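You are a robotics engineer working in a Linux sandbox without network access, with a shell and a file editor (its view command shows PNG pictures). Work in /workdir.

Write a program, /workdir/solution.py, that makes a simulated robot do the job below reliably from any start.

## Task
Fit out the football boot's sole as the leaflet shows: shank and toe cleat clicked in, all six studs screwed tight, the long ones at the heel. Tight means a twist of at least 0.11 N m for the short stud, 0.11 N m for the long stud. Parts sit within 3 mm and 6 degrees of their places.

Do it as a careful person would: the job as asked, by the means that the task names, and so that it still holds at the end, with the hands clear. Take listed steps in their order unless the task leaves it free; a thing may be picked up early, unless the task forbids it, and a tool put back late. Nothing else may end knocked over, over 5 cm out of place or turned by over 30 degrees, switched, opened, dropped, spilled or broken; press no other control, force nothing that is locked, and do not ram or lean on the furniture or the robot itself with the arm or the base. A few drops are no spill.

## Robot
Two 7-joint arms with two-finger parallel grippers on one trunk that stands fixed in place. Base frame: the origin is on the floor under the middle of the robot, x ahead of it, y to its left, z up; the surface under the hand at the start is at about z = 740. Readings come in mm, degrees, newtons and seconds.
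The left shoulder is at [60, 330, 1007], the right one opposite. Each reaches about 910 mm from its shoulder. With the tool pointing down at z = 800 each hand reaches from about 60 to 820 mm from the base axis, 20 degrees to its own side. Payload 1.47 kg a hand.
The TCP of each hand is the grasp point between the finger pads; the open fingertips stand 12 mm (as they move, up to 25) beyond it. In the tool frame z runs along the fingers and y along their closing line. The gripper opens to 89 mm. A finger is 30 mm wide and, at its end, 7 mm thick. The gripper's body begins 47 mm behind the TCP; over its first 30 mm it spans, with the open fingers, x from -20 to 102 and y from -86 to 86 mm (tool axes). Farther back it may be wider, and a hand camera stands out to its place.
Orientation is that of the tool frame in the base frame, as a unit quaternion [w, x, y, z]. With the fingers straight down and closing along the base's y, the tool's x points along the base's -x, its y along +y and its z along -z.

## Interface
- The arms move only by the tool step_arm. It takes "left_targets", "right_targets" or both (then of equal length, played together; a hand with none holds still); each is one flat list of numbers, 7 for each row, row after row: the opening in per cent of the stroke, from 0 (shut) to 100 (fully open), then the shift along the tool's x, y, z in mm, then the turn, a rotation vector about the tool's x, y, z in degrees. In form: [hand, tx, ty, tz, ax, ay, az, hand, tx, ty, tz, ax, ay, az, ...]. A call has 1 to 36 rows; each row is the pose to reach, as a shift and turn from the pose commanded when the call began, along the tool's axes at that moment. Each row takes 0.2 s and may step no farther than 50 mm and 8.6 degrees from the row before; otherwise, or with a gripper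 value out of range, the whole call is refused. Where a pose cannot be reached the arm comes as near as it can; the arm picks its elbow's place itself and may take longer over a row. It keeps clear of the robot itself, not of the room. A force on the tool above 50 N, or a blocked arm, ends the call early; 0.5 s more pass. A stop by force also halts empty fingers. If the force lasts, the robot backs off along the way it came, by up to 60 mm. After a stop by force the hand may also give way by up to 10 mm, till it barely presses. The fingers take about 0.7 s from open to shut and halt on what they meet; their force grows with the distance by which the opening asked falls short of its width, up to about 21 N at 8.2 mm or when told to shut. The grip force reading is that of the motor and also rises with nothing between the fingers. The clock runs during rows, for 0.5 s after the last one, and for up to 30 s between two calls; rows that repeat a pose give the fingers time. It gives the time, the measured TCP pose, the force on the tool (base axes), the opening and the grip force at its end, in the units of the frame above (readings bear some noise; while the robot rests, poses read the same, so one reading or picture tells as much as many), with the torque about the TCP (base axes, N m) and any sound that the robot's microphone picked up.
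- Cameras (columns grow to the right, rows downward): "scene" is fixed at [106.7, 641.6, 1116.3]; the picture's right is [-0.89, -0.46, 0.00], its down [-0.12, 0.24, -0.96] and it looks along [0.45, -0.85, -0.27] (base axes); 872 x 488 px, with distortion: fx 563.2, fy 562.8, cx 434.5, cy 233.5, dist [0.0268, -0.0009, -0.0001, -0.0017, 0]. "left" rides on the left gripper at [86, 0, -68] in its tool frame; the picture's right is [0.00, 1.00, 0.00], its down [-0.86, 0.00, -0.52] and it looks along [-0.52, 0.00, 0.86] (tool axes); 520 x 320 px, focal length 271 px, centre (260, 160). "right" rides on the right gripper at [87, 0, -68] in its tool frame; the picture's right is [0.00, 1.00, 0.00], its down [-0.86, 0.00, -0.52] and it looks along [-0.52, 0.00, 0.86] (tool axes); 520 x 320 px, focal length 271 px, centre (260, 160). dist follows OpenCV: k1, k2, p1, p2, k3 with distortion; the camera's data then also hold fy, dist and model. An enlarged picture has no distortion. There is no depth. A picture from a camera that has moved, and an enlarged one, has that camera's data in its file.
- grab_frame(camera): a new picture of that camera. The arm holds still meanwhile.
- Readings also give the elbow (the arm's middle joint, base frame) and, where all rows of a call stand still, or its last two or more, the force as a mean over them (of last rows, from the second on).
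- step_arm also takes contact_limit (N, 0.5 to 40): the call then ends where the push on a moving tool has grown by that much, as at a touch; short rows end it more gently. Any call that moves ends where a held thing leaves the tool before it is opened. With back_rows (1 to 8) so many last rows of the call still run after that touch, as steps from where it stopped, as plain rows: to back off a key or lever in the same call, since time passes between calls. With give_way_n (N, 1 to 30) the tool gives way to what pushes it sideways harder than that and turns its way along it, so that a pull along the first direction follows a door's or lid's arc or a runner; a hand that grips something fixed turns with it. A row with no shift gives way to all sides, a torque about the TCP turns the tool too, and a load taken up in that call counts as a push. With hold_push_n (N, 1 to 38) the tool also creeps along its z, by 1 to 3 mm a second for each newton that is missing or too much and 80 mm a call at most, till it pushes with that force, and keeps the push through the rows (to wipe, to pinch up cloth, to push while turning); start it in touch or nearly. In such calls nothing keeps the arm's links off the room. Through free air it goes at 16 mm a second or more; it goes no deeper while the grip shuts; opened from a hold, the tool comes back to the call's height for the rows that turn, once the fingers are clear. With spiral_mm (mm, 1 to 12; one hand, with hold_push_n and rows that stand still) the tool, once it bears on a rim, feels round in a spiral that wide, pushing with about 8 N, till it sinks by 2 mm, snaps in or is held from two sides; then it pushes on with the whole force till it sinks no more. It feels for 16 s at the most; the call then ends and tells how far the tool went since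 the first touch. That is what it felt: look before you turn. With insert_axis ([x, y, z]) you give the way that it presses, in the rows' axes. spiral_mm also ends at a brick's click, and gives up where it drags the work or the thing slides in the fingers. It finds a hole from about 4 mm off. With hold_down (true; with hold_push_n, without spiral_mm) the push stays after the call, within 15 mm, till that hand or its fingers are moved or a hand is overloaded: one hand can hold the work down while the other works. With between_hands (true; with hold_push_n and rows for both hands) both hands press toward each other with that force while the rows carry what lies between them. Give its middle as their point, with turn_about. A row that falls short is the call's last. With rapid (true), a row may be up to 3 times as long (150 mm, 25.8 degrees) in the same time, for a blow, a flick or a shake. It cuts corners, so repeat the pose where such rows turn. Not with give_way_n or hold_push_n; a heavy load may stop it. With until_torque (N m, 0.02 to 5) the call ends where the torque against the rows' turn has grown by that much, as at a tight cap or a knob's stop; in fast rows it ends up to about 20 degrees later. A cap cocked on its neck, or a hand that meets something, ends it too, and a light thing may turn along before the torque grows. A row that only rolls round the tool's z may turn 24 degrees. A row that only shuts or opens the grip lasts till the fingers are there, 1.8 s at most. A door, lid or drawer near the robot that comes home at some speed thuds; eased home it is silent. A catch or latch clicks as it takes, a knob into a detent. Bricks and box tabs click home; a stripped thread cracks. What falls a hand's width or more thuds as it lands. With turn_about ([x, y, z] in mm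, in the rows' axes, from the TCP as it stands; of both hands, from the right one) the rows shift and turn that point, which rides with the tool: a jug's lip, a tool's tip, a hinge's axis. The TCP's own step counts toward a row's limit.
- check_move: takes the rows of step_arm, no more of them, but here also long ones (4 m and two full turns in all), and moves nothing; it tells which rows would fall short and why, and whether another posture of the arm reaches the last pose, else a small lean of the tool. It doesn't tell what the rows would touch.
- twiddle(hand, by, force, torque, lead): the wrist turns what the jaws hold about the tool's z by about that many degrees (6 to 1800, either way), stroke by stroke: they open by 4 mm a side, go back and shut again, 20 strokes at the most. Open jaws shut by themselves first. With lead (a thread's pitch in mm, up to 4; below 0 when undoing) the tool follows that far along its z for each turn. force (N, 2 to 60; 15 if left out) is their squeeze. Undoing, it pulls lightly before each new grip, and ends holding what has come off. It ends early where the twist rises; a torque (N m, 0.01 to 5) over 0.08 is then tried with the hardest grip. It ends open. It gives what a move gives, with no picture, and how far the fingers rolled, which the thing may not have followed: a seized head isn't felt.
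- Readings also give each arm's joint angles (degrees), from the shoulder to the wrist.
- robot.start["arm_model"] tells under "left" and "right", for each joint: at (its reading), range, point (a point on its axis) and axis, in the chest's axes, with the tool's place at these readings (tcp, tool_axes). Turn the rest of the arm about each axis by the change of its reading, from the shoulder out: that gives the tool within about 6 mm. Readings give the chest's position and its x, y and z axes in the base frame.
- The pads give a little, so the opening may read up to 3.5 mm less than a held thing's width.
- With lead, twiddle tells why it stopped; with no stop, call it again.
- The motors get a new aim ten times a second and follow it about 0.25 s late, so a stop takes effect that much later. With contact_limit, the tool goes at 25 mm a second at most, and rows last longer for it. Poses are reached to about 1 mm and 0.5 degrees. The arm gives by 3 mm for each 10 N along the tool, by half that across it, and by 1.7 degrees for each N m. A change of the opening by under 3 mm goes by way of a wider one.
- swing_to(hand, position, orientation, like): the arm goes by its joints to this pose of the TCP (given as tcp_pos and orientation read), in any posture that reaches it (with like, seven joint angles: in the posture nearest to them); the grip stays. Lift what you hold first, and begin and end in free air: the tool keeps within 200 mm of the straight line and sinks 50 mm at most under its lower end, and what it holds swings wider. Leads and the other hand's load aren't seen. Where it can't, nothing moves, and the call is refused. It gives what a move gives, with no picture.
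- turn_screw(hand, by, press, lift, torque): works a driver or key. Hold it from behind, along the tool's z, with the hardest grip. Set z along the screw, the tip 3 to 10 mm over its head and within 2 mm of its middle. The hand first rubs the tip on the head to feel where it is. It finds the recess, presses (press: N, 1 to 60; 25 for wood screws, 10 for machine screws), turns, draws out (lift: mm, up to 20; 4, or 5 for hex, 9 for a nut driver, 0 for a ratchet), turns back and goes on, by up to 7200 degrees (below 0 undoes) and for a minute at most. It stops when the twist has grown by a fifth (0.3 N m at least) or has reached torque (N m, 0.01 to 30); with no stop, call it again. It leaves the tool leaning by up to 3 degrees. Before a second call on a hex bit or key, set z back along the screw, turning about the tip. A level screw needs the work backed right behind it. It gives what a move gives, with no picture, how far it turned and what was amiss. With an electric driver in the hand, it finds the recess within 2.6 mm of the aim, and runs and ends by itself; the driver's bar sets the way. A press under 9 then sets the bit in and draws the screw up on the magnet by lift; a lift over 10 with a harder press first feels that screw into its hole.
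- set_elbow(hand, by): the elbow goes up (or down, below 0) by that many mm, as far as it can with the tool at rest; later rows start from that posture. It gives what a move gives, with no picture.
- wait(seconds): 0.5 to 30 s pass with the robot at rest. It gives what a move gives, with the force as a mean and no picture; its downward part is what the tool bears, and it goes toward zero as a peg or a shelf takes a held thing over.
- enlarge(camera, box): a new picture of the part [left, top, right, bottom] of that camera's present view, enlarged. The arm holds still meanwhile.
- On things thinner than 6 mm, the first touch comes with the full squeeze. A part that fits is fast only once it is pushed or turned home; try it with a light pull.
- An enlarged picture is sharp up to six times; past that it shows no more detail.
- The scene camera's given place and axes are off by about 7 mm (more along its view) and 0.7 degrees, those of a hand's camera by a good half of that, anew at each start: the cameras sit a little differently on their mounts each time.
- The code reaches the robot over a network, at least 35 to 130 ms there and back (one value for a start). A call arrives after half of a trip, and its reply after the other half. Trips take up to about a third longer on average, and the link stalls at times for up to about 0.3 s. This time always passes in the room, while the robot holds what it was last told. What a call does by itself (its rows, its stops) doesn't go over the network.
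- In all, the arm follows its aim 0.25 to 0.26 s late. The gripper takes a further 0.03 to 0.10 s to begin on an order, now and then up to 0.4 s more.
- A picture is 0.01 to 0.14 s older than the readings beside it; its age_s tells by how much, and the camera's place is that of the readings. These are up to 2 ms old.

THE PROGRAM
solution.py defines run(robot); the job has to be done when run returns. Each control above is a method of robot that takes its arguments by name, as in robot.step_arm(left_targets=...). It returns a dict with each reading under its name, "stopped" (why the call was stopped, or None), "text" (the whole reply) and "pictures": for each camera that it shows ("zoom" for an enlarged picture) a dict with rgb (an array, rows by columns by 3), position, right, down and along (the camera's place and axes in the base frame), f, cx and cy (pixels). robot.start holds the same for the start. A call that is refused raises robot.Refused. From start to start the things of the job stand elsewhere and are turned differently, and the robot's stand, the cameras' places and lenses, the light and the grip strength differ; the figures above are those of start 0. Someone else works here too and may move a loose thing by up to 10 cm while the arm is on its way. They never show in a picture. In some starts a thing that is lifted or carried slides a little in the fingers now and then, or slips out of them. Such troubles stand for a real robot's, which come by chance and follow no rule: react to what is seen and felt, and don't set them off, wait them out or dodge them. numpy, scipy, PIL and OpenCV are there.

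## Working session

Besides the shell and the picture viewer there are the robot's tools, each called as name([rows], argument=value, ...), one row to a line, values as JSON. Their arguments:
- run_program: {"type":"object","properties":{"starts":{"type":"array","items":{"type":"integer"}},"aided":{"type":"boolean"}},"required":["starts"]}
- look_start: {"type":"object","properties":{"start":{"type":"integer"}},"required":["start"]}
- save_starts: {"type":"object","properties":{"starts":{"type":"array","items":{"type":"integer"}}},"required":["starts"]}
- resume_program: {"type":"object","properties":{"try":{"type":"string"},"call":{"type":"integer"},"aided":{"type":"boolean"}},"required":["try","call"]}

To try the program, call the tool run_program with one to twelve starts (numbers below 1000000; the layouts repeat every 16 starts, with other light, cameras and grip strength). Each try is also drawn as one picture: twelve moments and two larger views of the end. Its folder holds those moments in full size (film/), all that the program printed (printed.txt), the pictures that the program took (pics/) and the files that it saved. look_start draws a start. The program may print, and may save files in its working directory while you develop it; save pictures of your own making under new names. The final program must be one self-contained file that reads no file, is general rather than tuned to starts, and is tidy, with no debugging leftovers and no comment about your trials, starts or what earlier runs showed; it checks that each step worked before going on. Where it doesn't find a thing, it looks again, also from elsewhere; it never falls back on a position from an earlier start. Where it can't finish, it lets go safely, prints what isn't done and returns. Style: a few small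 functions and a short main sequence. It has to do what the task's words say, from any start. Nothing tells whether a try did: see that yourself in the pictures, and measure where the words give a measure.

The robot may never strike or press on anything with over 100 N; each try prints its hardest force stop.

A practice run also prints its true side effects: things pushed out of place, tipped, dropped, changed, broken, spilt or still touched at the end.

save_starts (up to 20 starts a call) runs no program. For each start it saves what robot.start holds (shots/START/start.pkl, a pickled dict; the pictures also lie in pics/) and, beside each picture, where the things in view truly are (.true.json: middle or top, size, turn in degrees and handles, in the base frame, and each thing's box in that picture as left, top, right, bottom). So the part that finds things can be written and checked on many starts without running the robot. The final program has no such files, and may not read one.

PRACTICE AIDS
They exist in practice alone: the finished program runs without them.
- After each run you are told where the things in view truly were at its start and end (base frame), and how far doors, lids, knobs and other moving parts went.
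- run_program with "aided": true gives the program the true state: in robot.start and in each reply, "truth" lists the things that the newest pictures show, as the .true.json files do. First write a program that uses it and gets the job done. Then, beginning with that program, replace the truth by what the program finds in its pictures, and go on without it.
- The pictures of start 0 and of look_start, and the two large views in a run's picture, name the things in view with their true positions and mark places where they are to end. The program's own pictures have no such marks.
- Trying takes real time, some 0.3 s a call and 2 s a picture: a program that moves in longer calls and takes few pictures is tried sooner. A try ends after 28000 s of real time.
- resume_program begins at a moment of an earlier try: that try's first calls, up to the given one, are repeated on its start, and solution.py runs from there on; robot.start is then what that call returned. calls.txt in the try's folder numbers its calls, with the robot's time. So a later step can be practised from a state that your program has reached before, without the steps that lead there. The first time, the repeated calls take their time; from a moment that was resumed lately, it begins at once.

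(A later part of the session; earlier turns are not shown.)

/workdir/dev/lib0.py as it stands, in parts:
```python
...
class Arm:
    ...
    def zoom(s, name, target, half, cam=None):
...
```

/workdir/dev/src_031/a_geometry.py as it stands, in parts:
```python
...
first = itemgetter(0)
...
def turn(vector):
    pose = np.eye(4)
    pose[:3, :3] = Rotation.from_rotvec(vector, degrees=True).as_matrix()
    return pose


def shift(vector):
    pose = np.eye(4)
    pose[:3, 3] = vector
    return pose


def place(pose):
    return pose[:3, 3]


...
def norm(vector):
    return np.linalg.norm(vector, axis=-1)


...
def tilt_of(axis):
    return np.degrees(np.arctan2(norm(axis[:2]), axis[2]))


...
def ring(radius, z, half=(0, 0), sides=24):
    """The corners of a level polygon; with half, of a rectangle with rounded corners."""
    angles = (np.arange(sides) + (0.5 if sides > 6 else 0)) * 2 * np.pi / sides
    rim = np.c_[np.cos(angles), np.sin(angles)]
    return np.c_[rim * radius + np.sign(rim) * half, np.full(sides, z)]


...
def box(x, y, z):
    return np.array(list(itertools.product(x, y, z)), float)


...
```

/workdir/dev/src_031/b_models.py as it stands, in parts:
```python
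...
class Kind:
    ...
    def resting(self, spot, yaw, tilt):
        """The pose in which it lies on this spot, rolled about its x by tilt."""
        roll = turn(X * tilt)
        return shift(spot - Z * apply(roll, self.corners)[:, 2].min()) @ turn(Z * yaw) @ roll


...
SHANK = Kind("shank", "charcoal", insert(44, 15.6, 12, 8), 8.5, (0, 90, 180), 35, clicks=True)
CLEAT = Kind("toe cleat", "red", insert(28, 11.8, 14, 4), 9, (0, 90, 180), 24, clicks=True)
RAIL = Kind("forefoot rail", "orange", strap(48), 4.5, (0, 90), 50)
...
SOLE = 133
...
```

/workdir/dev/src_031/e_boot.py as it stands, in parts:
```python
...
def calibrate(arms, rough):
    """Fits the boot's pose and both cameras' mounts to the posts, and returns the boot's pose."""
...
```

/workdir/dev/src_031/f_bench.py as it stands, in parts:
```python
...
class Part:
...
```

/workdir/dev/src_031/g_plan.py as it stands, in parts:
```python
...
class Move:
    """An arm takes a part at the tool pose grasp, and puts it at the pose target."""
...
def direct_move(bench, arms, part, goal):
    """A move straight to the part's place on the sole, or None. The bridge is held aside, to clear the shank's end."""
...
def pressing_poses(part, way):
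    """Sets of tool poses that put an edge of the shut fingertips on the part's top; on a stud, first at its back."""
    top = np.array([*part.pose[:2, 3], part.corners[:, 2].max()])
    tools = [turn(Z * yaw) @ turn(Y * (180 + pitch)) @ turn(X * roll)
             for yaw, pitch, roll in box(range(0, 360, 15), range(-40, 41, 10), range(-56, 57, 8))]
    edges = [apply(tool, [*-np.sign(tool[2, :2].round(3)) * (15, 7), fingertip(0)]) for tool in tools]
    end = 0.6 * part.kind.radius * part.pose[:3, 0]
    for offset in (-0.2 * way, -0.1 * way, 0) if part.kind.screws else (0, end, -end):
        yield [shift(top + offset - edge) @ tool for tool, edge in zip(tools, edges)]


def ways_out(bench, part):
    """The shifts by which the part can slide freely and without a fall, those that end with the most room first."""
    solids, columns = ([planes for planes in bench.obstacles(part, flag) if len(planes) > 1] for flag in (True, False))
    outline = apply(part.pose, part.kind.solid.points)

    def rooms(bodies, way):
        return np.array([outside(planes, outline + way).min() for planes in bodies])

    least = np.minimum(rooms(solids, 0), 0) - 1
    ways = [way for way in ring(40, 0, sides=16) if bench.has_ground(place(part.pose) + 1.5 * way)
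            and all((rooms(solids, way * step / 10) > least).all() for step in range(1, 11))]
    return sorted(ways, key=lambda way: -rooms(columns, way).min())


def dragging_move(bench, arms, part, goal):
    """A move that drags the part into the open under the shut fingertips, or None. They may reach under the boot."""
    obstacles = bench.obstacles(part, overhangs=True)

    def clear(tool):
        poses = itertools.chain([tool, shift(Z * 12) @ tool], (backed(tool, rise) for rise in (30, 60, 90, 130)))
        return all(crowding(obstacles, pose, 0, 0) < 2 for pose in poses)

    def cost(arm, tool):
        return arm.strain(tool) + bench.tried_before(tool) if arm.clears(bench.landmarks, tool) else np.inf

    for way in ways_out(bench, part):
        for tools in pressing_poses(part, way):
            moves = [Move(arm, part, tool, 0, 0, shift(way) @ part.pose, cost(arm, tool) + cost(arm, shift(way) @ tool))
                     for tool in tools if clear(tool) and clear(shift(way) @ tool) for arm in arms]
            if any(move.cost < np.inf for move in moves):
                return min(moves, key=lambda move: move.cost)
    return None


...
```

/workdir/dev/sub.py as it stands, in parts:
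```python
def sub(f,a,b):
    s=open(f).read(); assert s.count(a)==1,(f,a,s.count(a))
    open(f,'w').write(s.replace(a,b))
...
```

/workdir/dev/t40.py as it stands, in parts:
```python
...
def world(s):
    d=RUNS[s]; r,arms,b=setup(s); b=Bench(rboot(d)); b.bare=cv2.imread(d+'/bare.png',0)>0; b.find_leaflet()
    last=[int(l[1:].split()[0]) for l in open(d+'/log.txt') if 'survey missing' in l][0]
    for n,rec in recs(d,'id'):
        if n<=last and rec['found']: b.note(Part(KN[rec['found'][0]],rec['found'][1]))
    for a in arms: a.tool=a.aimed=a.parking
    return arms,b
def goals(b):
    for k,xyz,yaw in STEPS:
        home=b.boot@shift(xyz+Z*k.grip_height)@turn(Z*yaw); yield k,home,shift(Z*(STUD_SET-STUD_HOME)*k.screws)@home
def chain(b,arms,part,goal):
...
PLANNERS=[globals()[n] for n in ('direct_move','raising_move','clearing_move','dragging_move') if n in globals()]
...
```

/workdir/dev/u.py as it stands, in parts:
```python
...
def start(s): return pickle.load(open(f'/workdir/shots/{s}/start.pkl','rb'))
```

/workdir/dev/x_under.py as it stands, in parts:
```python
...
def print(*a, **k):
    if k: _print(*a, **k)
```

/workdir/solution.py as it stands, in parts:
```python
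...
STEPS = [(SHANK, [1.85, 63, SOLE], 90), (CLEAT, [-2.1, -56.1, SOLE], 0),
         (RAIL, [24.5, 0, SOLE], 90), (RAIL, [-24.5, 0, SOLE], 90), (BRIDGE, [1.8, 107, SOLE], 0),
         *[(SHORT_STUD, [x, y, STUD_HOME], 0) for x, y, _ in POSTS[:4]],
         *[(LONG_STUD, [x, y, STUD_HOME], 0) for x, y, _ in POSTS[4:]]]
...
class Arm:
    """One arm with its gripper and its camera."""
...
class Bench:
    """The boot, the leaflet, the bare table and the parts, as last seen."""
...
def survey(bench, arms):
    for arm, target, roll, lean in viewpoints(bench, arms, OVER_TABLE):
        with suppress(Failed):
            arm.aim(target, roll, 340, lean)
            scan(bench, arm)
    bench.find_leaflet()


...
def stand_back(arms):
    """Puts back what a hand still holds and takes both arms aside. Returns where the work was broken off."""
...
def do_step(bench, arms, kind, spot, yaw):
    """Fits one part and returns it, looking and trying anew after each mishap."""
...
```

View /workdir/runs/031_start247/film.png

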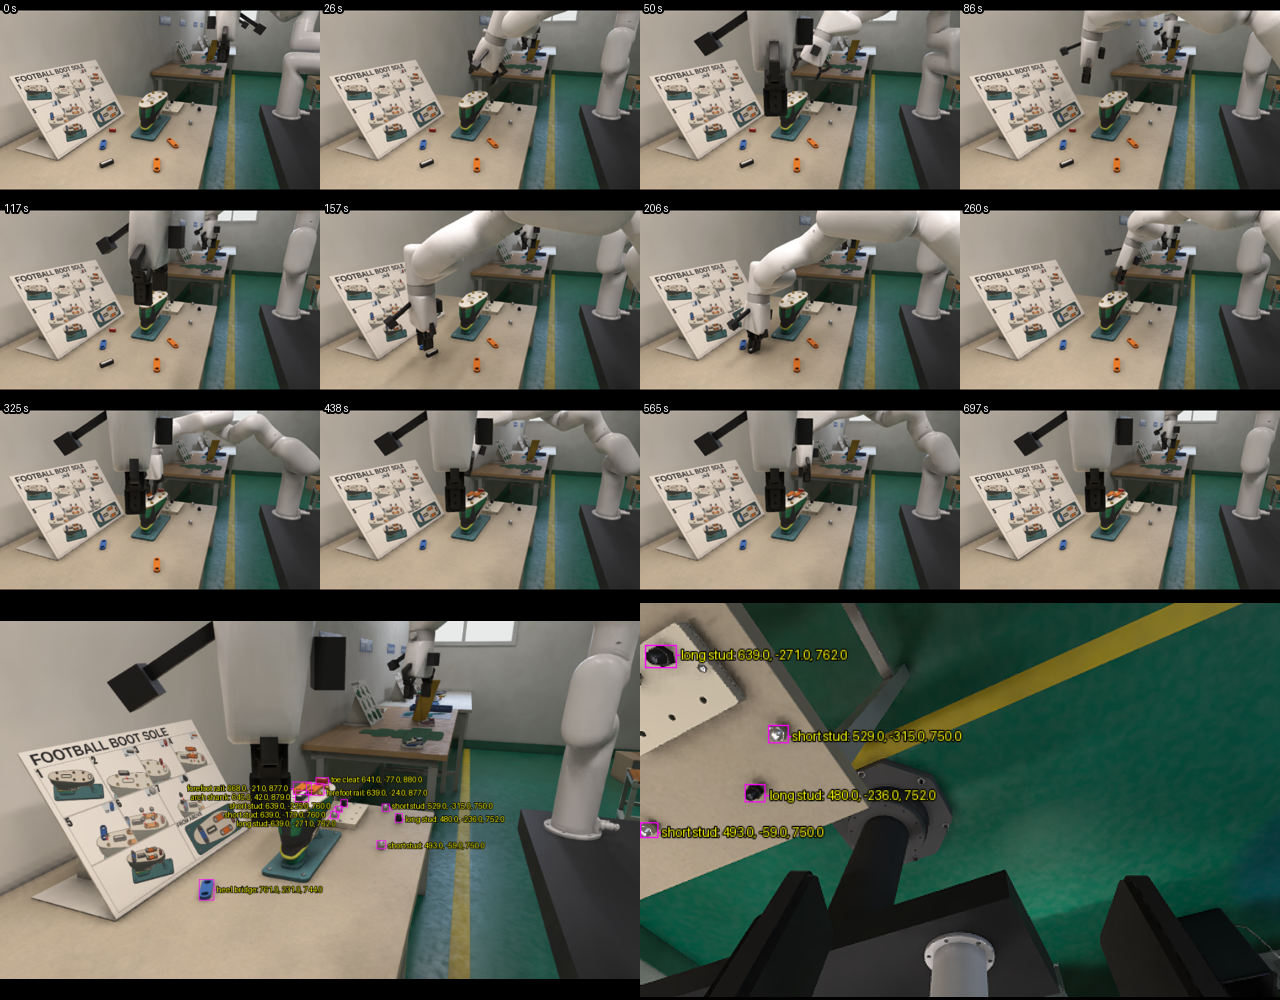

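```bash
cd /workdir/runs/031_start247; ls; ls pics | wc -l; ls film; grep -n "left the tool" calls.txt | cut -c1-300; sed -n 100,175p calls.txt | cut -c1-200
```

```text
calls.txt
film
film.png
pics
printed.txt
solution.py
250
00_0s.png
01_26s.png
02_50s.png
03_86s.png
04_117s.png
05_157s.png
06_206s.png
07_260s.png
08_325s.png
09_438s.png
10_565s.png
11_697s.png
100 199.6 s step_arm
101 200.6 s step_arm
102 201.5 s step_arm
103 204.1 s step_arm
104 205.9 s step_arm
105 207.8 s step_arm
106 209.4 s step_arm
107 210.4 s step_arm
108 215.2 s step_arm
109 216.8 s step_arm
110 217.8 s step_arm
111 217.8 s enlarge
112 219.0 s step_arm
113 220.0 s step_arm
114 221.0 s step_arm
115 222.0 s step_arm
116 226.7 s step_arm
117 228.1 s step_arm
118 229.9 s step_arm
119 229.9 s enlarge
120 234.1 s step_arm
121 239.9 s step_arm
122 240.2 s enlarge
123 241.8 s step_arm
124 244.1 s step_arm
125 245.0 s step_arm
126 246.0 s step_arm
127 247.0 s step_arm
128 249.6 s step_arm
129 250.9 s step_arm
130 252.7 s step_arm
131 254.3 s step_arm
132 255.5 s step_arm
133 260.1 s step_arm
134 261.5 s step_arm
135 261.6 s enlarge
136 262.8 s step_arm
137 263.8 s step_arm
138 264.7 s step_arm
139 265.7 s step_arm
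140 270.7 s step_arm
141 271.7 s step_arm
142 272.6 s step_arm
143 274.4 s step_arm
144 276.2 s step_arm
145 277.6 s step_arm
146 278.6 s step_arm
147 278.6 s enlarge
148 283.0 s step_arm
149 284.2 s swing_to
150 289.2 s step_arm
151 295.2 s step_arm
152 295.3 s enlarge
153 297.4 s step_arm
154 299.6 s step_arm
155 300.6 s step_arm
156 301.6 s step_arm
157 302.6 s step_arm
158 305.1 s step_arm
159 306.5 s step_arm
160 308.3 s step_arm
161 309.9 s step_arm
162 310.9 s step_arm
163 315.1 s step_arm
164 316.7 s step_arm
165 316.8 s enlarge
166 318.0 s step_arm
167 319.0 s step_arm
168 320.0 s step_arm
169 320.9 s step_arm
170 325.5 s step_arm
171 326.9 s step_arm
172 328.6 s step_arm
173 328.7 s enlarge
174 332.8 s step_arm
175 333.7 s swing_to
```

```bash
cd /workdir/dev; cat src/b_models.py src/f_bench.py
```

```text
# ---------------------------------------------------------------- the parts

class Kind:
    """A sort of part. Its origin is the point to grip, with x along it and z up as it is fitted.

    It can rest at any of the tilts; let go at safe_tilt, it comes to lie so that it can be fitted.
    """

    def __init__(self, name, colour, pieces, grip_height, tilts, safe_tilt, screws=False, clicks=False):
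        self.name, self.colour, self.grip_height = name, colour, grip_height
        self.tilts, self.safe_tilt = tilts, safe_tilt
        self.screws, self.clicks, self.period = screws, clicks, 60 if screws else 180
        pieces = [piece - Z * grip_height for piece in pieces]
        self.corners = np.vstack(pieces)
        self.radius = norm(self.corners).max()
        self.marks = [piece for piece in pieces if np.ptp(piece[:, 2]) < 0.1]
        # A stud lies, and is gripped, where its hexagon shows corners.
        self.solid = Solid(*[apply(turn(Z * 30 * screws), piece) for piece in pieces])

    def resting(self, spot, yaw, tilt):
        """The pose in which it lies on this spot, rolled about its x by tilt."""
        roll = turn(X * tilt)
        return shift(spot - Z * apply(roll, self.corners)[:, 2].min()) @ turn(Z * yaw) @ roll


def strap(spacing):
    holes = [prism(6.2, 7.3, 7.35) + X * side * spacing / 2 for side in (-1, 1)]
    return [prism(10.5, 0, 7.3, (spacing / 2 + 0.1, 0)), *holes]


def insert(length, width, height, stripe):
    half = length / 2 - 3.5, width / 2 - 3.5
    return [np.vstack([prism(3.5, 0, height - 1.1, half), ring(2.4, height, half)]),
            box((4 - length / 2, length / 2 - 4), (-stripe / 2, stripe / 2), (height, height + 0.05))]


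def stud(height, base):
    thread = [prism(2.3, z, z + 1.8, sides=12) for z in (0, 1.85, 3.7)]
    return [*thread, prism(9.7, 5.5, 13.4, sides=6), np.vstack([ring(base, 13.4), ring(5.3, height)])]


SHANK = Kind("shank", "charcoal", insert(44, 15.6, 12, 8), 8.5, (0, 90, 180), 35, clicks=True)
CLEAT = Kind("toe cleat", "red", insert(28, 11.8, 14, 4), 9, (0, 90, 180), 24, clicks=True)
RAIL = Kind("forefoot rail", "orange", strap(48), 4.5, (0, 90), 50)
BRIDGE = Kind("heel bridge", "blue", strap(41), 4.5, (0, 90), 50)
SHORT_STUD = Kind("short stud", "silver", stud(18.9, 8.3), 9.5, (0, 39, 90, 117, 180), 41, screws=True)
LONG_STUD = Kind("long stud", "black", stud(22.8, 7.8), 9.5, (0, 39, 90, 104.5, 180), 41, screws=True)
KINDS = [SHANK, CLEAT, RAIL, BRIDGE, SHORT_STUD, LONG_STUD]
PITCH = 0.8
TIGHT = 0.15
LEAST_TURN = 1700


# ---------------------------------------------------------------- the boot on its stand
# Its origin is on the table under the middle of the four forefoot posts, with y towards the heel.

TABLE = 740
SOLE = 133
POSTS = np.array([[-24.5, -24], [24.5, -24], [-24.5, 24], [24.5, 24], [-18.7, 107], [22.3, 107]]) @ [X, Y] + Z * 136
STUD_SET, STUD_HOME = 139.6, 135.3
OUTLINE = np.array([[-2, -76], [20, -69], [36, -48], [46, -10], [47, 20], [37, 120], [25, 143], [2, 151],
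                    [-21, 143], [-33, 120], [-45, 15], [-45, -10], [-39, -48], [-24, -69]])
TREAD = OUTLINE @ [X, Y] + Z * SOLE
BOOT = np.vstack([TREAD, TREAD - Z * 27, ring(16, 8, (0, 18)) + [2, 104, 0]])
PROP = prism(12, 8, 100, sides=8) + [2, -37, 0]
STAND = box((-48, 52), (-84, 166), (0, 8))
RACK = box((-70, 14), (-284, -124), (0, 16))
RACK_HOLES = box((-52, -4), (-250, -204, -158), (16,))
SCREWS = np.vstack([box((-28,), (-273, -135), (19,)), box((-34, 38), (-70, 152), (11,))])
SUPPORTS = [STAND, RACK, *[box((-4, 4), (-4, 4), (-16, -6)) + hole for hole in RACK_HOLES], BOOT]
FIXTURES = [STAND, RACK, PROP, BOOT, *[prism(6, -3, 4, sides=8) + post for post in POSTS],
            *[prism(5, -11, 1, sides=8) + screw for screw in SCREWS]]
LEAFLET = np.vstack([box((0, 250), (-210, 210), (0,)), box((193,), (-210, 210), (265,))])

# What the leaflet shows, in its order: each part with the place of its underside and its turn.
STEPS = [(SHANK, [1.85, 63, SOLE], 90), (CLEAT, [-2.1, -56.1, SOLE], 0),
         (RAIL, [24.5, 0, SOLE], 90), (RAIL, [-24.5, 0, SOLE], 90), (BRIDGE, [1.8, 107, SOLE], 0),
         *[(SHORT_STUD, [x, y, STUD_HOME], 0) for x, y, _ in POSTS[:4]],
         *[(LONG_STUD, [x, y, STUD_HOME], 0) for x, y, _ in POSTS[4:]]]


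# ---------------------------------------------------------------- the gripper, in its tool frame

STROKE = 89
CAMERA_MOUNT = shift([86.5, 0, -68]) @ turn(Y * -31.13) @ turn(Z * 90)
HOUSING = [((-20, 20), (-52, 52), (-77, -47)), ((-37, 37), (-52, 52), (-150, -77)),
           ((-62, -20), (-25, 25), (-115, -70)), ((65, 102), (-20, 20), (-95, -52)),
           ((37, 75), (-15, 15), (-140, -85)), ((-45, 45), (-45, 45), (-280, -150))]


def fingertip(gap):
    """How far the fingers reach beyond the TCP at this opening."""
    return np.sqrt(55 ** 2 - (gap / 2 - 9) ** 2) - 29.9


def fingers(gap):
    """The ranges in x, y and z of the boxes that make up both fingers."""
    tip = fingertip(gap)
    return [((-width, width), (side * (gap / 2 + inner), side * (gap / 2 + outer)), (tip - high, tip - low))
            for side in (-1, 1)
            for width, inner, outer, low, high in ((15, 0, 7, 0, 50), (7.5, 7, 13.5, 7.5, 60), (15, 0, 42, 48, 100))]


def skin(boxes, step):
    """Points all over the faces of these boxes."""
    points = []
    for ranges in boxes:
        grid = box(*[np.linspace(low, high, int(abs(high - low) / step) + 2) for low, high in ranges])
        points.append(grid[np.isclose(grid[:, :, None], ranges).any((1, 2))])
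    return np.vstack(points)


@lru_cache
def gripper_skin(width, opening):
    """Columns of x, y, z and 1 all over the fingers at both gaps, and over the housing with room to spare."""
    boxes = fingers(width) + fingers(opening)
    points = np.vstack([skin(boxes[0::3] + boxes[1::3], 6), skin(boxes[2::3], 15), skin(np.add(HOUSING, (-5, 5)), 20)])
    return np.vstack([points.T, np.ones(len(points))])
# ---------------------------------------------------------------- what lies on the table

CELL = 4
WORK_AREA = 620
VIVID = ("orange", "red", "blue")
OVER_TABLE = [(90, 0, 50, 0), (90, 250, 0, 0), (-110, 250, -60, 0), (-120, 0, -120, 0)]
UNDER_BOOT = [(0, 20, -150, 24)]
CLEAR_MATCH, GOOD_MATCH, FAIR_MATCH = 0.64, 0.42, 0.36


@dataclass(eq=False)
class Part:
    kind: Kind
    pose: np.ndarray
    views: tuple = ()

    @property
    def corners(self):
        return apply(self.pose, self.kind.corners)

    @property
    def tilt(self):
        return tilt_of(self.pose[:3, 2])


class Bench:
    """The boot, the leaflet, the bare table and the parts, as last seen."""

    def __init__(self, boot):
        self.boot, self.level = boot, boot[2, 3]
        self.loose, self.fitted, self.tried_grasps = [], [], []
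        self.landmarks = [np.array([[0, 0, 1, -self.level]]), faces(apply(boot, BOOT * [1, 1, 1.2]))]
        self.leaflet, self.rounds = [], itertools.count()
        self.cells = place(boot) + box(range(-360, 360, CELL), range(-500, 600, CELL), (0,)).reshape(720 // CELL, -1, 3)
        self.bare = np.zeros(self.cells.shape[:2], bool)
        self.supports = [(column(body)[:-1] @ inverse(boot), self.level + body[:, 2].max()) for body in SUPPORTS]

    def level_under(self, point):
        return [self.level, *[z for planes, z in self.supports if outside(planes, point) < 0 and z < point[2] + 40]][-1]

    def levels_along(self, view, point, span):
        """The places on the camera's ray through this point where a part could rest."""
        pixel = view.pixels(point)
        levels = {z for planes, z in self.supports if outside(planes, view.on_level(pixel, z + 8)) < span / 2}
        return [view.on_level(pixel, z + 8) - Z * 8 for z in {self.level, *levels} if abs(z + 8 - point[2]) < 40]

    def obstacles(self, part, overhangs=False):
        """The planes of everything that the gripper must keep off when it handles this part, the nearest first.

        Without overhangs, the room under a thing counts as taken too.
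        """
        things = [(apply(self.boot, body), self.boot) for body in FIXTURES]
        things += [(other.corners, other.pose) for other in self.loose + self.fitted if other is not part]
        bodies = [faces(corners) if overhangs else column(corners, heading(pose[:3, 0])) for corners, pose in things]
        bodies += [np.array([[0, 0, 2, -2 * self.level]]), *self.leaflet]
        return sorted(bodies, key=lambda planes: outside(planes, place(part.pose) - Z * 10))

    def is_bare(self, points):
        cells = (points - self.cells[0, 0])[..., :2] / CELL
        return map_coordinates(self.bare * 1.0, np.moveaxis(np.atleast_2d(cells), -1, 0), order=0)

    def has_ground(self, point):
        level = self.level_under(point)
        return point[2] - level < 40 and (level > self.level or self.is_bare(point))

    def tried_before(self, grasp):
        """What it costs to try a grasp like those that have not brought the present part home."""
        return 3 * sum(near(grasp, tried, 25, 14) for tried in self.tried_grasps)

    def missing(self):
        """The kinds of which fewer have been found than the leaflet shows."""
        known = [part.kind for part in self.loose + self.fitted]
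        return [kind for kind in KINDS if known.count(kind) < [step[0] for step in STEPS].count(kind)]

    def loose_ones(self, kind):
        return [part for part in self.loose if part.kind is kind]

    def note(self, part):
        self.loose = [other for other in self.loose if norm(place(other.pose) - place(part.pose)) > 12] + [part]

    def find_leaflet(self):
        """Puts the leaflet where the bare table behind the boot ends along a line of its width."""
        strip = box((-16, -6, 10, 30), range(-200, 201, 20), (0,))
        places = place(self.boot) + box(range(80, 280, CELL), range(-260, 340, 10), (0,))
        found = []
        for yaw in range(-14, 15, 2):
            scores = self.is_bare(places[:, None] + apply(turn(Z * yaw), strip)) @ -np.sign(strip[:, 0])
            found.append((scores.max() * 2 / len(strip), shift(places[scores.argmax()]) @ turn(Z * yaw)))
        score, pose = max(found, key=first)
        self.leaflet = [faces(apply(pose, LEAFLET))] if score > 0.4 else []
        self.landmarks += self.leaflet

    def open_spots(self, arms, point):
        """A few roomy places on the table, not too far from the point, that are easy to reach."""
        room = cv2.distanceTransform(np.pad(self.bare, 1).astype(np.uint8), cv2.DIST_L2, 5)[1:-1, 1:-1] * CELL
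        cells, room = self.cells[::5, ::5].reshape(-1, 3), room[::5, ::5].ravel()
        for part in self.loose:
            room = np.minimum(room, norm(cells - place(part.pose)) - part.kind.radius)
        reaches = np.array([norm((cells - arm.shoulder)[:, :2]) for arm in arms])
        excess = [75 - room, norm(cells - point), 130 - outside(self.supports[-1][0], cells),
                  reaches.max(0) - 620, abs(reaches.min(0) - 440) - 120]
        costs = np.where(room < 30, np.inf, [8, 0.25, 3, 0.5, 3] @ np.maximum(excess, 0))
        spots = []
        while len(spots) < 4 and costs.min() < np.inf:
            spots.append(cells[costs.argmin()])
            costs[norm(cells - spots[-1]) < 130] = np.inf
        return spots


def colour_match(view, colours, part):
    """The share of the part's outline that has its colour, or lacks it where a stripe or a hole should show.

    It is 0 where a vivid colour runs on far beyond the outline, as at the corner of some bigger thing.
    """
    coloured, whole = colours[part.kind.colour], view.silhouette([part.corners])
    patches = cv2.connectedComponents(coloured.astype(np.uint8))[1]
    if part.kind.colour in VIVID and np.isin(patches, np.unique(patches[whole & coloured])).sum() > 3 * whole.sum():
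        return 0
    facing = apply(inverse(part.pose), place(view.camera))[2] > 10
    marks = view.silhouette([apply(part.pose, mark) for mark in part.kind.marks if facing])
    unhidden = whole & ~view.silhouette(view.fingers)
    return (coloured != marks)[unhidden].sum() / max(unhidden.sum(), 0.45 * whole.sum(), 1)


def matches(kind, view, spot, span, on_sole):
    """Score, bias and pose of the best match near the spot for each way that a part can rest, or lean on something."""
    def leaning(poses, offsets):
        pose = best_fit(kind.solid, poses, view, offsets, ANY_WAY)[1]
        sunk = spot[2] - apply(pose, kind.corners)[:, 2].min()
        pose[:3, 3] = view.on_level(view.pixels(place(pose)), pose[2, 3] + (max(sunk, 0) if on_sole else sunk))
        return refine(kind.solid, pose, view)

    found = []
    for tilt in kind.tilts:
        period = 360 if tilt % 180 else kind.period
        poses = [kind.resting(spot, yaw, tilt) for yaw in np.arange(0, period, 85 / kind.radius)]
        score, pose = leaning(poses, grid(span)) if on_sole else best_fit(kind.solid, poses, view, grid(span))
        # A stud on its head passes for an upright one more easily than the other way round.
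        found.append((score, 0.07 if kind.screws and tilt == 180 else -0.04 * (tilt > 0), pose))
    if not kind.screws and FAIR_MATCH < max(map(first, found)) < CLEAR_MATCH:
        leans = box(range(-40, 41, 20), range(-39, 40, 13), (0,))
        score, pose = leaning([pose @ turn(lean) for *_, pose in found for lean in leans], grid(6))
        found.append((score - 0.1, -0.06, pose))
    return found


def identify(bench, arm, kinds, point, span, earlier=()):
    """The part of one of these kinds that a close look shows within span of the point, or None.

    Earlier views of that part help to tell which way up it lies.
    """
    view = arm.close_up_round(point, max(kind.radius for kind in kinds) + span * 0.7)
    colours, found = view.colours(arm.table_tint), []
    for kind, spot in itertools.product(kinds, bench.levels_along(view, point, span)):
        height = spot[2] - bench.level
        for score, bias, pose in matches(kind, view, spot, span, height > SOLE / 2):
            colour = colour_match(view, colours, Part(kind, pose))
            if (score > GOOD_MATCH and colour > 0.7 and abs(bench.level_under(place(pose)) - spot[2]) < 1
                    and all(norm(place(pose) - place(other.pose)) > 8 for other in bench.fitted)):
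                scores = {other: best_fit(kind.solid, [pose], other, grid(3))[0] for other in earlier}
                part = Part(kind, pose, (view, *[other for other in earlier[:2] if scores[other] > FAIR_MATCH]))
                found.append((np.mean([score, *scores.values()]) + 0.25 * colour - 0.015 * height + bias, part))
    return max(found, key=first)[1] if found else None


def scan(bench, arm, least=0.45):
    """Takes a wide picture, notes the bare table in it and looks closely at whatever may be a missing part."""
    view = arm.picture()
    hidden = view.silhouette([*view.fingers, apply(bench.boot, BOOT)])
    stands = view.silhouette([apply(bench.boot, body) for body in (STAND, RACK)])
    if arm.table_tint is None:
        around = view.silhouette([apply(bench.boot, box((-130, 110), (-120, 300), (0,)))])
        arm.table_tint = np.median(view.tint[around & ~hidden & ~stands], axis=0)
    colours = view.colours(arm.table_tint)
    table = cv2.morphologyEx(colours.pop("table").astype(np.uint8), cv2.MORPH_OPEN, np.ones((7, 7))) > 0
    bench.bare |= view.sample((table & ~hidden & ~stands).astype(np.uint8), bench.cells) > 0
    sole = view.silhouette([apply(bench.boot, TREAD)]) & ~view.silhouette(view.fingers)
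    posts = view.silhouette([apply(bench.boot, prism(6, -3, 4) + post) for post in POSTS])
    clear = share(hidden & ~sole | posts, 9) < 0.01
    grounded = share((table | stands) & ~hidden | sole, 51) > 0.35
    vivid = {name: share(colours[name], 11) for name in VIVID}
    for column, row in view.knots(clear & grounded & (share(sum(colours.values()) > 0, 11) > 0.6), least):
        known = view.silhouette([part.corners for part in bench.loose + bench.fitted])
        hues = [name for name, shares in vivid.items() if shares[row, column] > 0.15]
        kinds = [kind for kind in bench.missing() if (kind.colour in hues if hues else kind.colour not in vivid)]
        point = view.on_level([column, row], bench.level + 8 + SOLE * sole[row, column])
        close = view.pixels_per_mm(point) > 0.5 and norm(point - place(bench.boot)) < WORK_AREA
        if kinds and close and share(known, 7)[row, column] < 0.01:
            bench.bare &= norm(bench.cells - point) > 13
            part = identify(bench, arm, kinds, point, round(max(kind.radius for kind in kinds) / 2 + 11))
            if part:
                bench.note(part)


def viewpoints(bench, arms, pattern):
    """Arm, target, wrist roll and lean of a round of views by both arms; no two rounds are alike."""
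    number = next(bench.rounds)
    spread, twist = 1 + 0.6 * (0.618 * number % 1), 75 * np.sin(2 * number)
    middle = place(bench.boot) + Y * 40
    return [(arm, middle + spread * (X * x + Y * y * arm.sign), np.clip(roll + twist, -130, 130), lean)
            for arm in arms for x, y, roll, lean in pattern]


def survey(bench, arms):
    for arm, target, roll, lean in viewpoints(bench, arms, OVER_TABLE):
        with suppress(Failed):
            arm.aim(target, roll, 340, lean)
            scan(bench, arm)
    bench.find_leaflet()


def hunt(bench, arms, kind, last_seen):
    """Looks round, from where a part was last seen outwards, and tells whether one of this kind is then known."""
    below = np.array([*last_seen[:2], bench.level])
    views = [(0.45, (min(arms, key=lambda arm: norm(below - arm.shoulder) - 200 * arm.other.parked), below, 0, 0))]
    for least in (0.45, 0.38, 0.32, 0.32):
        spots = sorted(viewpoints(bench, arms, OVER_TABLE + UNDER_BOOT), key=lambda view: norm(view[1] - below))
        views += [(least, view) for view in spots]
    for least, (arm, target, roll, lean) in views:
        with suppress(Failed):
            arm.aim(target, roll, 340, lean)
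            scan(bench, arm, least)
        if bench.loose_ones(kind):
            return True
    return False
```

```bash
cd /workdir/runs/031_start247; ls pics | tail -30 | tr '\n' ' '; sed -n 176,225p calls.txt | cut -c1-100 | tr '\n' ';'; python3 - <<'P'
import cv2,glob,numpy as np
fs=sorted(glob.glob('pics/*zoom.png'))
print(len(fs),fs[-3:])
ims=[cv2.resize(cv2.imread(f),(500,500)) for f in fs[-2:]]
cv2.imwrite('/workdir/dev/o.png',np.hstack(ims))
P
```

```text
332_zoom.json 332_zoom.png 336_zoom.json 336_zoom.png 337_zoom.json 337_zoom.png 339_right.json 339_right.png 340_zoom.json 340_zoom.png 345_zoom.json 345_zoom.png 346_zoom.json 346_zoom.png 348_right.json 348_right.png 349_zoom.json 349_zoom.png 353_zoom.json 353_zoom.png 354_zoom.json 354_zoom.png 356_right.json 356_right.png 357_zoom.json 357_zoom.png 362_zoom.json 362_zoom.png 363_zoom.json 363_zoom.png 176 337.1 s step_arm;177 343.1 s step_arm;178 343.2 s enlarge;179 345.0 s step_arm;180 347.2 s step_arm;181 348.2 s step_arm;182 349.2 s step_arm;183 350.2 s step_arm;184 352.8 s step_arm;185 354.2 s step_arm;186 355.9 s step_arm;187 357.5 s step_arm;188 358.6 s step_arm;189 363.4 s step_arm;190 365.1 s step_arm;191 366.1 s step_arm;192 370.1 s step_arm;193 371.2 s swing_to;194 374.5 s step_arm;195 374.6 s enlarge;196 374.9 s enlarge;197 377.1 s step_arm;198 377.2 s grab_frame;199 377.4 s enlarge;200 391.0 s step_arm;201 391.9 s swing_to;202 395.1 s step_arm;203 395.1 s enlarge;204 395.4 s enlarge;205 397.9 s step_arm;206 397.9 s grab_frame;207 398.1 s enlarge;208 409.8 s step_arm;209 411.4 s swing_to;210 414.7 s step_arm;211 414.8 s enlarge;212 415.0 s enlarge;213 417.8 s step_arm;214 417.8 s grab_frame;215 418.0 s enlarge;216 429.7 s step_arm;217 430.5 s swing_to;218 434.5 s step_arm;219 434.6 s enlarge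;220 434.8 s enlarge;221 437.7 s step_arm;222 437.8 s grab_frame;223 437.9 s enlarge;224 451.0 s step_arm;225 451.9 s swing_to;97 ['pics/357_zoom.png', 'pics/362_zoom.png', 'pics/363_zoom.png']
```

View /workdir/dev/o.png

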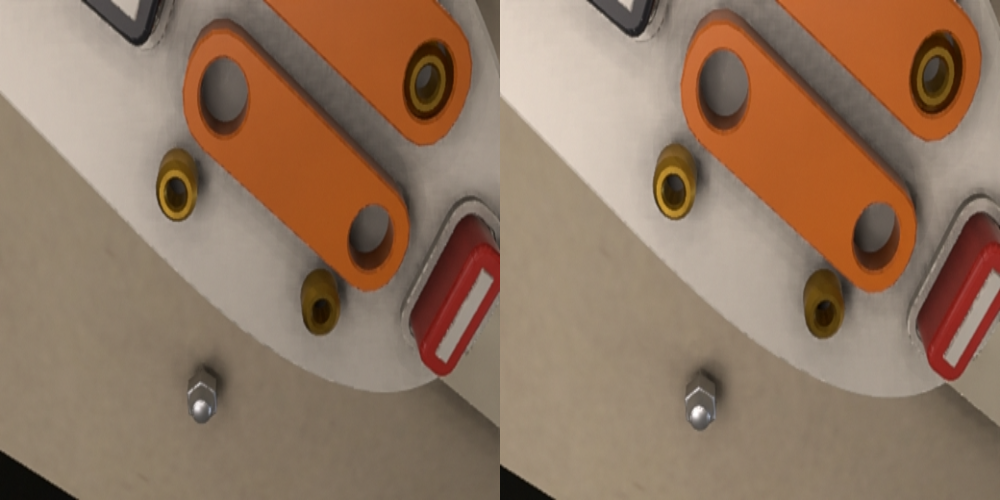

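```bash
cd /workdir/dev; for r in 025 026 031; do echo $r; cat ../runs/${r}_*/printed.txt | cut -c1-60 | sed 's/in row [0-9]*//' | sort | uniq -c | sort -rn | head -12; done
python3 - <<'P'
from sub import *
f='src/f_bench.py'
sub(f,'''        things += [(other.corners, other.pose) for other in self.loose + self.fitted if other is not part]
''','''        things += [(other.corners, other.pose) for other in self.loose_besides(part) + self.fitted]
''')
sub(f,'''    def note(self, part):
        self.loose = [other for other in self.loose if norm(place(other.pose) - place(part.pose)) > 12] + [part]
''','''    def loose_besides(self, part):
        return [other for other in self.loose if norm(place(other.pose) - place(part.pose)) > 12]

    def note(self, part):
        self.loose = self.loose_besides(part) + [part]
''')
f='src/g_plan.py'
sub(f,'''def ways_out(bench, part):
''','''def ways_out(bench, part, length):
''')
sub(f,'ring(40, 0, sides=16)','ring(length, 0, sides=16)')
sub(f,'''def dragging_move(bench''','''def nudges(bench, arms, part, goal):
    """Short shifts that make room for the fingers round a hemmed-in part, the best first."""
    ways = [way for length in (10, 7, 4.5, 2.5) for way in ways_out(bench, part, length)]
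    moves = [direct_move(bench, arms, Part(part.kind, shift(way) @ part.pose), goal) for way in ways]
    for move in sorted(filter(None, moves), key=lambda move: move.cost):
        yield place(move.part.pose) - place(part.pose)


def dragging_move(bench''')
sub(f,'''    for way in ways_out(bench, part):
''','''    for way in itertools.chain(ways_out(bench, part, 40), nudges(bench, arms, part, goal)):
''')
P
./build.sh; head -20 t23.py
cat > t90.py <<'P'
from t40 import *
arms,b=world(7); G=list(goals(b)); print(place(b.boot).round(1))
b.loose=[p for p in b.loose if p.kind not in (SHANK,CLEAT,RAIL)]
b.fitted=[Part(k,h) for k,h,g in G[:3]]; goal=G[3][2]
for x,y,yaw in eval(sys.argv[1]):
    part=Part(RAIL,RAIL.resting(np.array([x,y,b.level+SOLE]),yaw,0)); b.note(part); t0=time.time()
    for pl in PLANNERS:
        m=pl(b,arms,part,goal)
        if m: break
    print(x,y,yaw,pl.__name__, m and (m.arm.side,round(m.cost,1),(place(m.target)-place(part.pose)).round(1),round(tilt_of(-m.grasp[:3,2]))),f'{time.time()-t0:.0f}s',flush=True)
    b.loose.remove(part)
P
(timeout 200 python3 t90.py "[(639,-24,88),(643,-21,90),(647,-19,92)]" & timeout 200 python3 t90.py "[(637,-22,90),(641,-26,80),(635,-23,89)]"; wait)
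```

```text
025
      2 Trying again: the toe cleat is not clicked in.
      2 Trying again: the toe cleat does not sit in its place.
      2 Trying again: the forefoot rail did not come up.
      1 Trying again: the short stud did not come up.
      1 Trying again: the right arm was stopped: stopped  (r
      1 Trying again: the left arm was stopped: stopped  (le
      1 Trying again: the left arm was stopped: stopped  (l
026
     15 Trying again: the forefoot rail has moved too far in the fin
      3 Trying again: the forefoot rail did not come up.
      2 Trying again: the shank did not come up.
      1 Trying again: the short stud did not come up.
      1 Trying again: the shank is not where it was expected.
      1 Trying again: the shank is not clicked in.
      1 Trying again: the right arm was stopped: stopped  (r
      1 Trying again: the long stud is not where it was expected.
      1 Trying again: the left arm was stopped: stopped  (le
      1 Trying again: the left arm was stopped: stopped  (l
      1 Stopped, as the forefoot rail could not be fitted. Not done:
031
     15 Trying again: the fingers cannot get at the forefoot rail.
      3 Trying again: the toe cleat did not come up.
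      1 Trying again: the toe cleat is not clicked in.
      1 Trying again: the shank is not where it was expected.
      1 Trying again: the shank is not clicked in.
      1 Trying again: the right arm was stopped: stopped  (r
      1 Trying again: the right arm was stopped: stopped  (
      1 Trying again: the left arm was stopped: stopped  (le
      1 Trying again: the left arm was stopped: stopped  (l
      1 Trying again: the heel bridge did not come up.
      1 Trying again: the forefoot rail did not come up.
      1 Stopped, as the forefoot rail could not be fitted. Not done:
1457 lines
from v import *
class R:
    def __init__(s): s.start=start(0)
def setup(s):
    BO={0:(593,-121),1:(443,29),2:(593,-71),3:(493,-21),4:(493,-121),5:(543,29),6:(443,29),7:(643,-21),8:(443,29),9:(543,-71),10:(443,29),11:(593,-21),12:(493,29),13:(493,-71),14:(543,-121),15:(443,-71)}
    r=R(); arms=[Arm(r,'left'),Arm(r,'right')]; arms[0].other,arms[1].other=arms[1],arms[0]
    b=Bench(shift([*BO[s],740.]))
    return r,arms,b
if __name__=='__main__':
  ims=[]
  for s in map(int,sys.argv[1:]):
    r,arms,b=setup(s); d,M,B,T=dataset(s)
    b.missing=lambda:[]
    for a,m in zip(arms,M):
        for k in range(4):
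            a.picture=lambda: load(f'{d}/s_{a.side}{k}.pkl',m); scan(b,a)
    t0=time.time(); b.find_leaflet()
    L=[t for t in T if t['name']=='leaflet'][0]
    print('layout',s,'leaflet out-of true front corners',[round(outside(b.leaflet[0],apply(shift([*L['centre'][:2],741])@turn(Z*(L['yaw']+90)),[-96,y,0]))) for y in(-210,210)] if b.leaflet else None,'%.1fs'%(time.time()-t0))
    HEAD={(3,-31):58,(3,-2):88,(4,102):-170,(4,43):133,(5,-81):-171,(12,-62):3,(13,175):-95,(13,-20):-85,(15,-7):84}
```

```bash
cd /workdir/dev; cat > t91.py <<'P'
from t40 import *
t0=time.time()
arms,b=world(7); G=list(goals(b)); print(place(b.boot).round(1),time.time()-t0,flush=True)
b.loose=[p for p in b.loose if p.kind not in (SHANK,CLEAT,RAIL)]
b.fitted=[Part(k,h) for k,h,g in G[:3]]; goal=G[3][2]
part=Part(RAIL,RAIL.resting(np.array([639,-24,b.level+SOLE]),88,0)); b.note(part)
for L in (40,10,7,4.5,2.5):
    t0=time.time(); W=ways_out(b,part,L); print(L,len(W),f'{time.time()-t0:.1f}s',flush=True)
    for w in W[:20]:
        t0=time.time(); m=direct_move(b,arms,Part(RAIL,shift(w)@part.pose),goal); print('  ',w.round(1),m and round(m.cost,1),f'{time.time()-t0:.1f}s',flush=True)
P
export OMP_NUM_THREADS=1 OPENBLAS_NUM_THREADS=1; timeout 50 python3 t91.py; top -bn1 | head -12
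```

```text
[643.  -20.9 740.5] 0.3398761749267578
40 0 0.1s
10 9 0.2s
   [5.6 8.3 0. ] None 0.0s
   [-2.  -9.8  0. ] None 0.0s
   [ 2.  -9.8  0. ] None 0.0s
   [ 5.6 -8.3  0. ] None 0.0s
   [-2.   9.8  0. ] None 0.1s
   [2.  9.8 0. ] None 0.0s
   [8.3 5.6 0. ] None 0.0s
   [-5.6 -8.3  0. ] 7.2 0.1s
   [-8.3 -5.6  0. ] 5.4 0.1s
7 14 0.2s
   [5.8 3.9 0. ] None 0.0s
   [3.9 5.8 0. ] None 0.0s
   [1.4 6.9 0. ] None 0.0s
   [-1.4  6.9  0. ] None 0.0s
   [-3.9 -5.8  0. ] None 0.0s
   [-1.4 -6.9  0. ] None 0.0s
   [ 1.4 -6.9  0. ] None 0.1s
   [ 3.9 -5.8  0. ] None 0.1s
   [ 5.8 -3.9  0. ] None 0.0s
   [ 6.9 -1.4  0. ] None 0.0s
   [6.9 1.4 0. ] None 0.0s
   [-3.9  5.8  0. ] None 0.1s
   [-5.8 -3.9  0. ] 6.8 0.1s
   [-6.9 -1.4  0. ] 5.0 0.1s
4.5 16 0.2s
   [4.4 0.9 0. ] None 0.0s
   [3.7 2.5 0. ] None 0.0s
   [2.5 3.7 0. ] None 0.0s
   [0.9 4.4 0. ] None 0.0s
   [-0.9  4.4  0. ] None 0.0s
   [-2.5  3.7  0. ] None 0.0s
   [-3.7 -2.5  0. ] None 0.0s
   [-2.5 -3.7  0. ] None 0.0s
   [-0.9 -4.4  0. ] None 0.0s
   [ 0.9 -4.4  0. ] None 0.0s
   [ 2.5 -3.7  0. ] None 0.0s
   [ 3.7 -2.5  0. ] None 0.0s
   [ 4.4 -0.9  0. ] None 0.0s
   [-3.7  2.5  0. ] None 0.0s
   [-4.4 -0.9  0. ] 12.1 0.1s
   [-4.4  0.9  0. ] 12.1 0.1s
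2.5 16 0.2s
   [2.5 0.5 0. ] None 0.1s
   [2.1 1.4 0. ] None 0.1s
   [1.4 2.1 0. ] None 0.0s
   [0.5 2.5 0. ] None 0.0s
   [-0.5  2.5  0. ] None 0.1s
   [-1.4  2.1  0. ] None 0.1s
   [-2.1  1.4  0. ] None 0.0s
   [-2.5  0.5  0. ] None 0.0s
   [-2.5 -0.5  0. ] None 0.0s
   [-2.1 -1.4  0. ] None 0.0s
   [-1.4 -2.1  0. ] None 0.0s
   [-0.5 -2.5  0. ] None 0.0s
   [ 0.5 -2.5  0. ] None 0.0s
   [ 1.4 -2.1  0. ] None 0.0s
   [ 2.1 -1.4  0. ] None 0.0s
   [ 2.5 -0.5  0. ] None 0.0s
top - 19:11:33 up  6:30,  0 users,  load average: 0.86, 1.51, 1.34
Tasks: 78 total, 1 running, 77 sleep, 0 d-sleep, 0 stopped, 0 zombie
%Cpu(s):  2.4 us,  0.0 sy,  0.0 ni, 95.2 id,  2.4 wa,  0.0 hi,  0.0 si,  0.0 st 
MiB Mem :   3984.8 total,   3363.1 free,    442.2 used,    469.3 buff/cache     
MiB Swap:      0.0 total,      0.0 free,      0.0 used.   3542.6 avail Mem 

  PID USER      PR  NI    VIRT    RES    SHR S  %CPU  %MEM     TIME+ COMMAND
    1 root      10 -10   65956  13532  10164 S   0.0   0.3   2:58.58 process_a+
    2 root      20   0       0      0      0 S   0.0   0.0   0:00.01 kthreadd
    3 root      20   0       0      0      0 S   0.0   0.0   0:00.00 pool_work+
    4 root       0 -20       0      0      0 I   0.0   0.0   0:00.00 kworker/R+
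    5 root       0 -20       0      0      0 I   0.0   0.0   0:00.00 kworker/R+
```

```bash
cd /workdir/dev; python3 - <<'P'
from sub import *
f='src/g_plan.py'
sub(f,'''    tools = [turn(Z * yaw) @ turn(Y * (180 + pitch)) @ turn(X * roll)
             for yaw, pitch, roll in box(range(0, 360, 15), range(-40, 41, 10), range(-56, 57, 8))]
''','''    tools = [turn(Z * yaw) @ turn(Y * (180 + pitch)) @ turn(X * roll)
             for yaw, pitch, roll in box(range(0, 360, 15), range(-40, 41, 10), range(-56, 57, 8))]
    tools.sort(key=lambda tool: tilt_of(-tool[:3, 2]))
''')
sub(f,'''            moves = [Move(arm, part, tool, 0, 0, shift(way) @ part.pose, cost(arm, tool) + cost(arm, shift(way) @ tool))
                     for tool in tools if clear(tool) and clear(shift(way) @ tool) for arm in arms]
            if any(move.cost < np.inf for move in moves):
                return min(moves, key=lambda move: move.cost)
''','''            moves = (Move(arm, part, tool, 0, 0, shift(way) @ part.pose, cost(arm, tool) + cost(arm, shift(way) @ tool))
                     for tool in tools if clear(tool) and clear(shift(way) @ tool) for arm in arms)
            most_upright = list(itertools.islice((move for move in moves if move.cost < np.inf), 100))
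            if most_upright:
                return min(most_upright, key=lambda move: move.cost)
''')
P
./build.sh; export OMP_NUM_THREADS=1 OPENBLAS_NUM_THREADS=1
(timeout 70 python3 -u t90.py "[(639,-24,88),(643,-21,90),(647,-19,92)]" & timeout 70 python3 -u t90.py "[(637,-22,90),(641,-26,80),(635,-23,89)]"; wait)
```

```text
1459 lines
[643.  -20.9 740.5]
[643.  -20.9 740.5]
639 -24 88 dragging_move ('right', np.float64(1.2), array([-6.9, -1.4,  0. ]), 8) 14s
637 -22 90 dragging_move ('right', np.float64(1.2), array([-3.7, -2.5,  0. ]), 8) 15s
641 -26 80 dragging_move ('right', np.float64(1.3), array([-9.8, -2. ,  0. ]), 8) 13s
643 -21 90 dragging_move ('right', np.float64(1.3), array([-8.3, -5.6,  0. ]), 10) 14s
647 -19 92 dragging_move None 10s
635 -23 89 dragging_move ('right', np.float64(1.2), array([-3.9, -5.8,  0. ]), 8) 14s
```

```bash
cd /workdir/dev; python3 - <<'P'
from sub import *
sub('src/g_plan.py','(10, 7, 4.5, 2.5)','(13.5, 10, 7, 4)')
sub('src/f_bench.py','place(part.pose)) > 12]','place(part.pose)) > 14]')
P
./build.sh; awk 'length>120' src/*.py
```

```text
1459 lines
```

run_program(starts=[247])

```text
start 247: the program ran to its end; ended at 1779 s after 550 calls; force stops 0; side effects: none; picture: runs/032_start247/film.png
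truly, at the start (base frame, mm): forefoot rail middle [535.0, 281.0, 744.0], turned 109.0 degrees; forefoot rail middle [523.0, 134.0, 744.0], turned 133.0 degrees; heel bridge middle [761.0, 231.0, 744.0], turned -64.0 degrees; arch shank middle [686.0, 327.0, 746.0], turned -122.0 degrees; toe cleat middle [786.0, 122.0, 747.0], turned 103.0 degrees; short stud middle [493.0, -59.0, 750.0], turned -178.0 degrees; short stud middle [529.0, -315.0, 750.0], turned 162.0 degrees; short stud middle [639.0, -179.0, 760.0], turned -56.0 degrees; short stud middle [639.0, -225.0, 760.0], turned -39.0 degrees; long stud middle [480.0, -236.0, 752.0], turned -95.0 degrees; long stud middle [639.0, -271.0, 762.0], turned -5.0 degrees
truly, at the end (base frame, mm): forefoot rail middle [618.0, -21.0, 877.0], turned 90.0 degrees; forefoot rail middle [668.0, -21.0, 877.0], turned 90.0 degrees; heel bridge middle [646.0, 86.0, 877.0], turned 0.0 degrees; arch shank middle [645.0, 42.0, 879.0], turned 90.0 degrees; toe cleat middle [641.0, -77.0, 880.0], turned 90.0 degrees; short stud middle [668.0, -45.0, 885.0], turned 42.0 degrees; short stud middle [619.0, -45.0, 885.0], turned 104.0 degrees; short stud middle [667.0, 3.0, 885.0], turned -77.0 degrees; short stud middle [618.0, 3.0, 885.0], turned -137.0 degrees; long stud middle [624.0, 86.0, 887.0], turned 106.0 degrees; long stud middle [665.0, 86.0, 887.0], turned -77.0 degrees; red scrap tray middle [675.0, 690.0, 760.0], turned -90.0 degrees
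Trying again: the left arm was stopped: stopped in row 9 (left hand): the held thing left the tool; the commanded pose is now the measured one.
```

```bash
cd /workdir/dev; cp -r src src_032; cp ../solution.py solution_032.py; cat >> ../solution.py <<'P'


_drag = drag
def drag(bench, move):
    print("drag", move.arm.side, place(move.part.pose).round(1), (place(move.target) - place(move.part.pose)).round(1))
    _drag(bench, move)
ATTEMPTS = 5
def run(robot):
    arms = left, right = Arm(robot, "left"), Arm(robot, "right")
    left.other, right.other = right, left
    robot.start["pictures"] = {side: robot.grab_frame(camera=side)["pictures"][side] for side in ("left", "right", "scene")}
    bench = Bench(calibrate(arms, shift([643., -21, 740])))
    print(place(bench.boot).round(1))
    for kind, spot, yaw in STEPS[:3]:
        bench.fitted.append(Part(kind, bench.boot @ shift(spot + Z * kind.grip_height) @ turn(Z * yaw)))
    survey(bench, arms)
    try:
        bench.fitted.append(do_step(bench, arms, *STEPS[3]))
    except Failed as t:
        print(t)
    stand_back(arms)
P
sed -n 30,82p src/e_boot.py
```

```text
    return min(matches, key=first)[1:] if matches else None


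def find_boot(arms):
    for (x, y), arm in itertools.product([(520, 0), (620, 0), (420, 0), (520, 200), (520, -200)], arms):
        with suppress(Failed):
            arm.aim(np.array([x, y, TABLE + SOLE]), -60, 300)
            match = match_posts(arm.picture())
            if match:
                return match[0]
    raise Failed("the boot was not found")


def sightings_of_posts(arm, boot):
    """Views of the posts from five sides, each with the posts and their pixels."""
    middle, sightings = apply(boot, POSTS[[0, 5]].mean(0)), []
    for roll, lean in ((-130, 0), (-70, 25), (0, 0), (50, 0), (110, 25), (25, 15), (-40, 10), (-100, 10)):
        with suppress(Failed):
            arm.aim(middle, roll, 200, lean)
            view = arm.close_up(apply(boot, box((-48, 48), (-48, 130), (SOLE,))))
            match = match_posts(view)
            if match:
                sightings.append((view, *match[1:]))
        if len(sightings) == 5:
            break
    if len(sightings) < 3:
        raise Failed(f"the {arm.side} camera could not be calibrated")
    return sightings


def calibrate(arms, rough):
    """Fits the boot's pose and both cameras' mounts to the posts, and returns the boot's pose."""
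    sightings = [sightings_of_posts(arm, rough) for arm in arms]
    spread = np.array([4, 4, 7, 0.4, 0.4, 0.4] * 2 + [50, 50, 0.12, 20])

    def boot_for(changes):
        return shift(changes[12:15]) @ rough @ turn(Z * changes[15])

    def misfits(changes):
        errors = [0.15 * changes / spread]
        for arm, seen, change in zip(arms, sightings, changes[:12].reshape(2, 6)):
            arm.mount = CAMERA_MOUNT @ shift(change[:3]) @ turn(change[3:])
            for view, posts, pixels in seen:
                view.mount, posts = arm.mount, apply(boot_for(changes), posts)
                errors.append((view.pixels(posts) - pixels).ravel() / view.pixels_per_mm(posts[0]))
        return np.concatenate(errors)

    best = least_squares(misfits, np.zeros(16), loss="soft_l1", f_scale=0.25).x
    if np.median(abs(misfits(best))) > 0.6:
        raise Failed("the views of the boot disagree")
    return boot_for(best)
```

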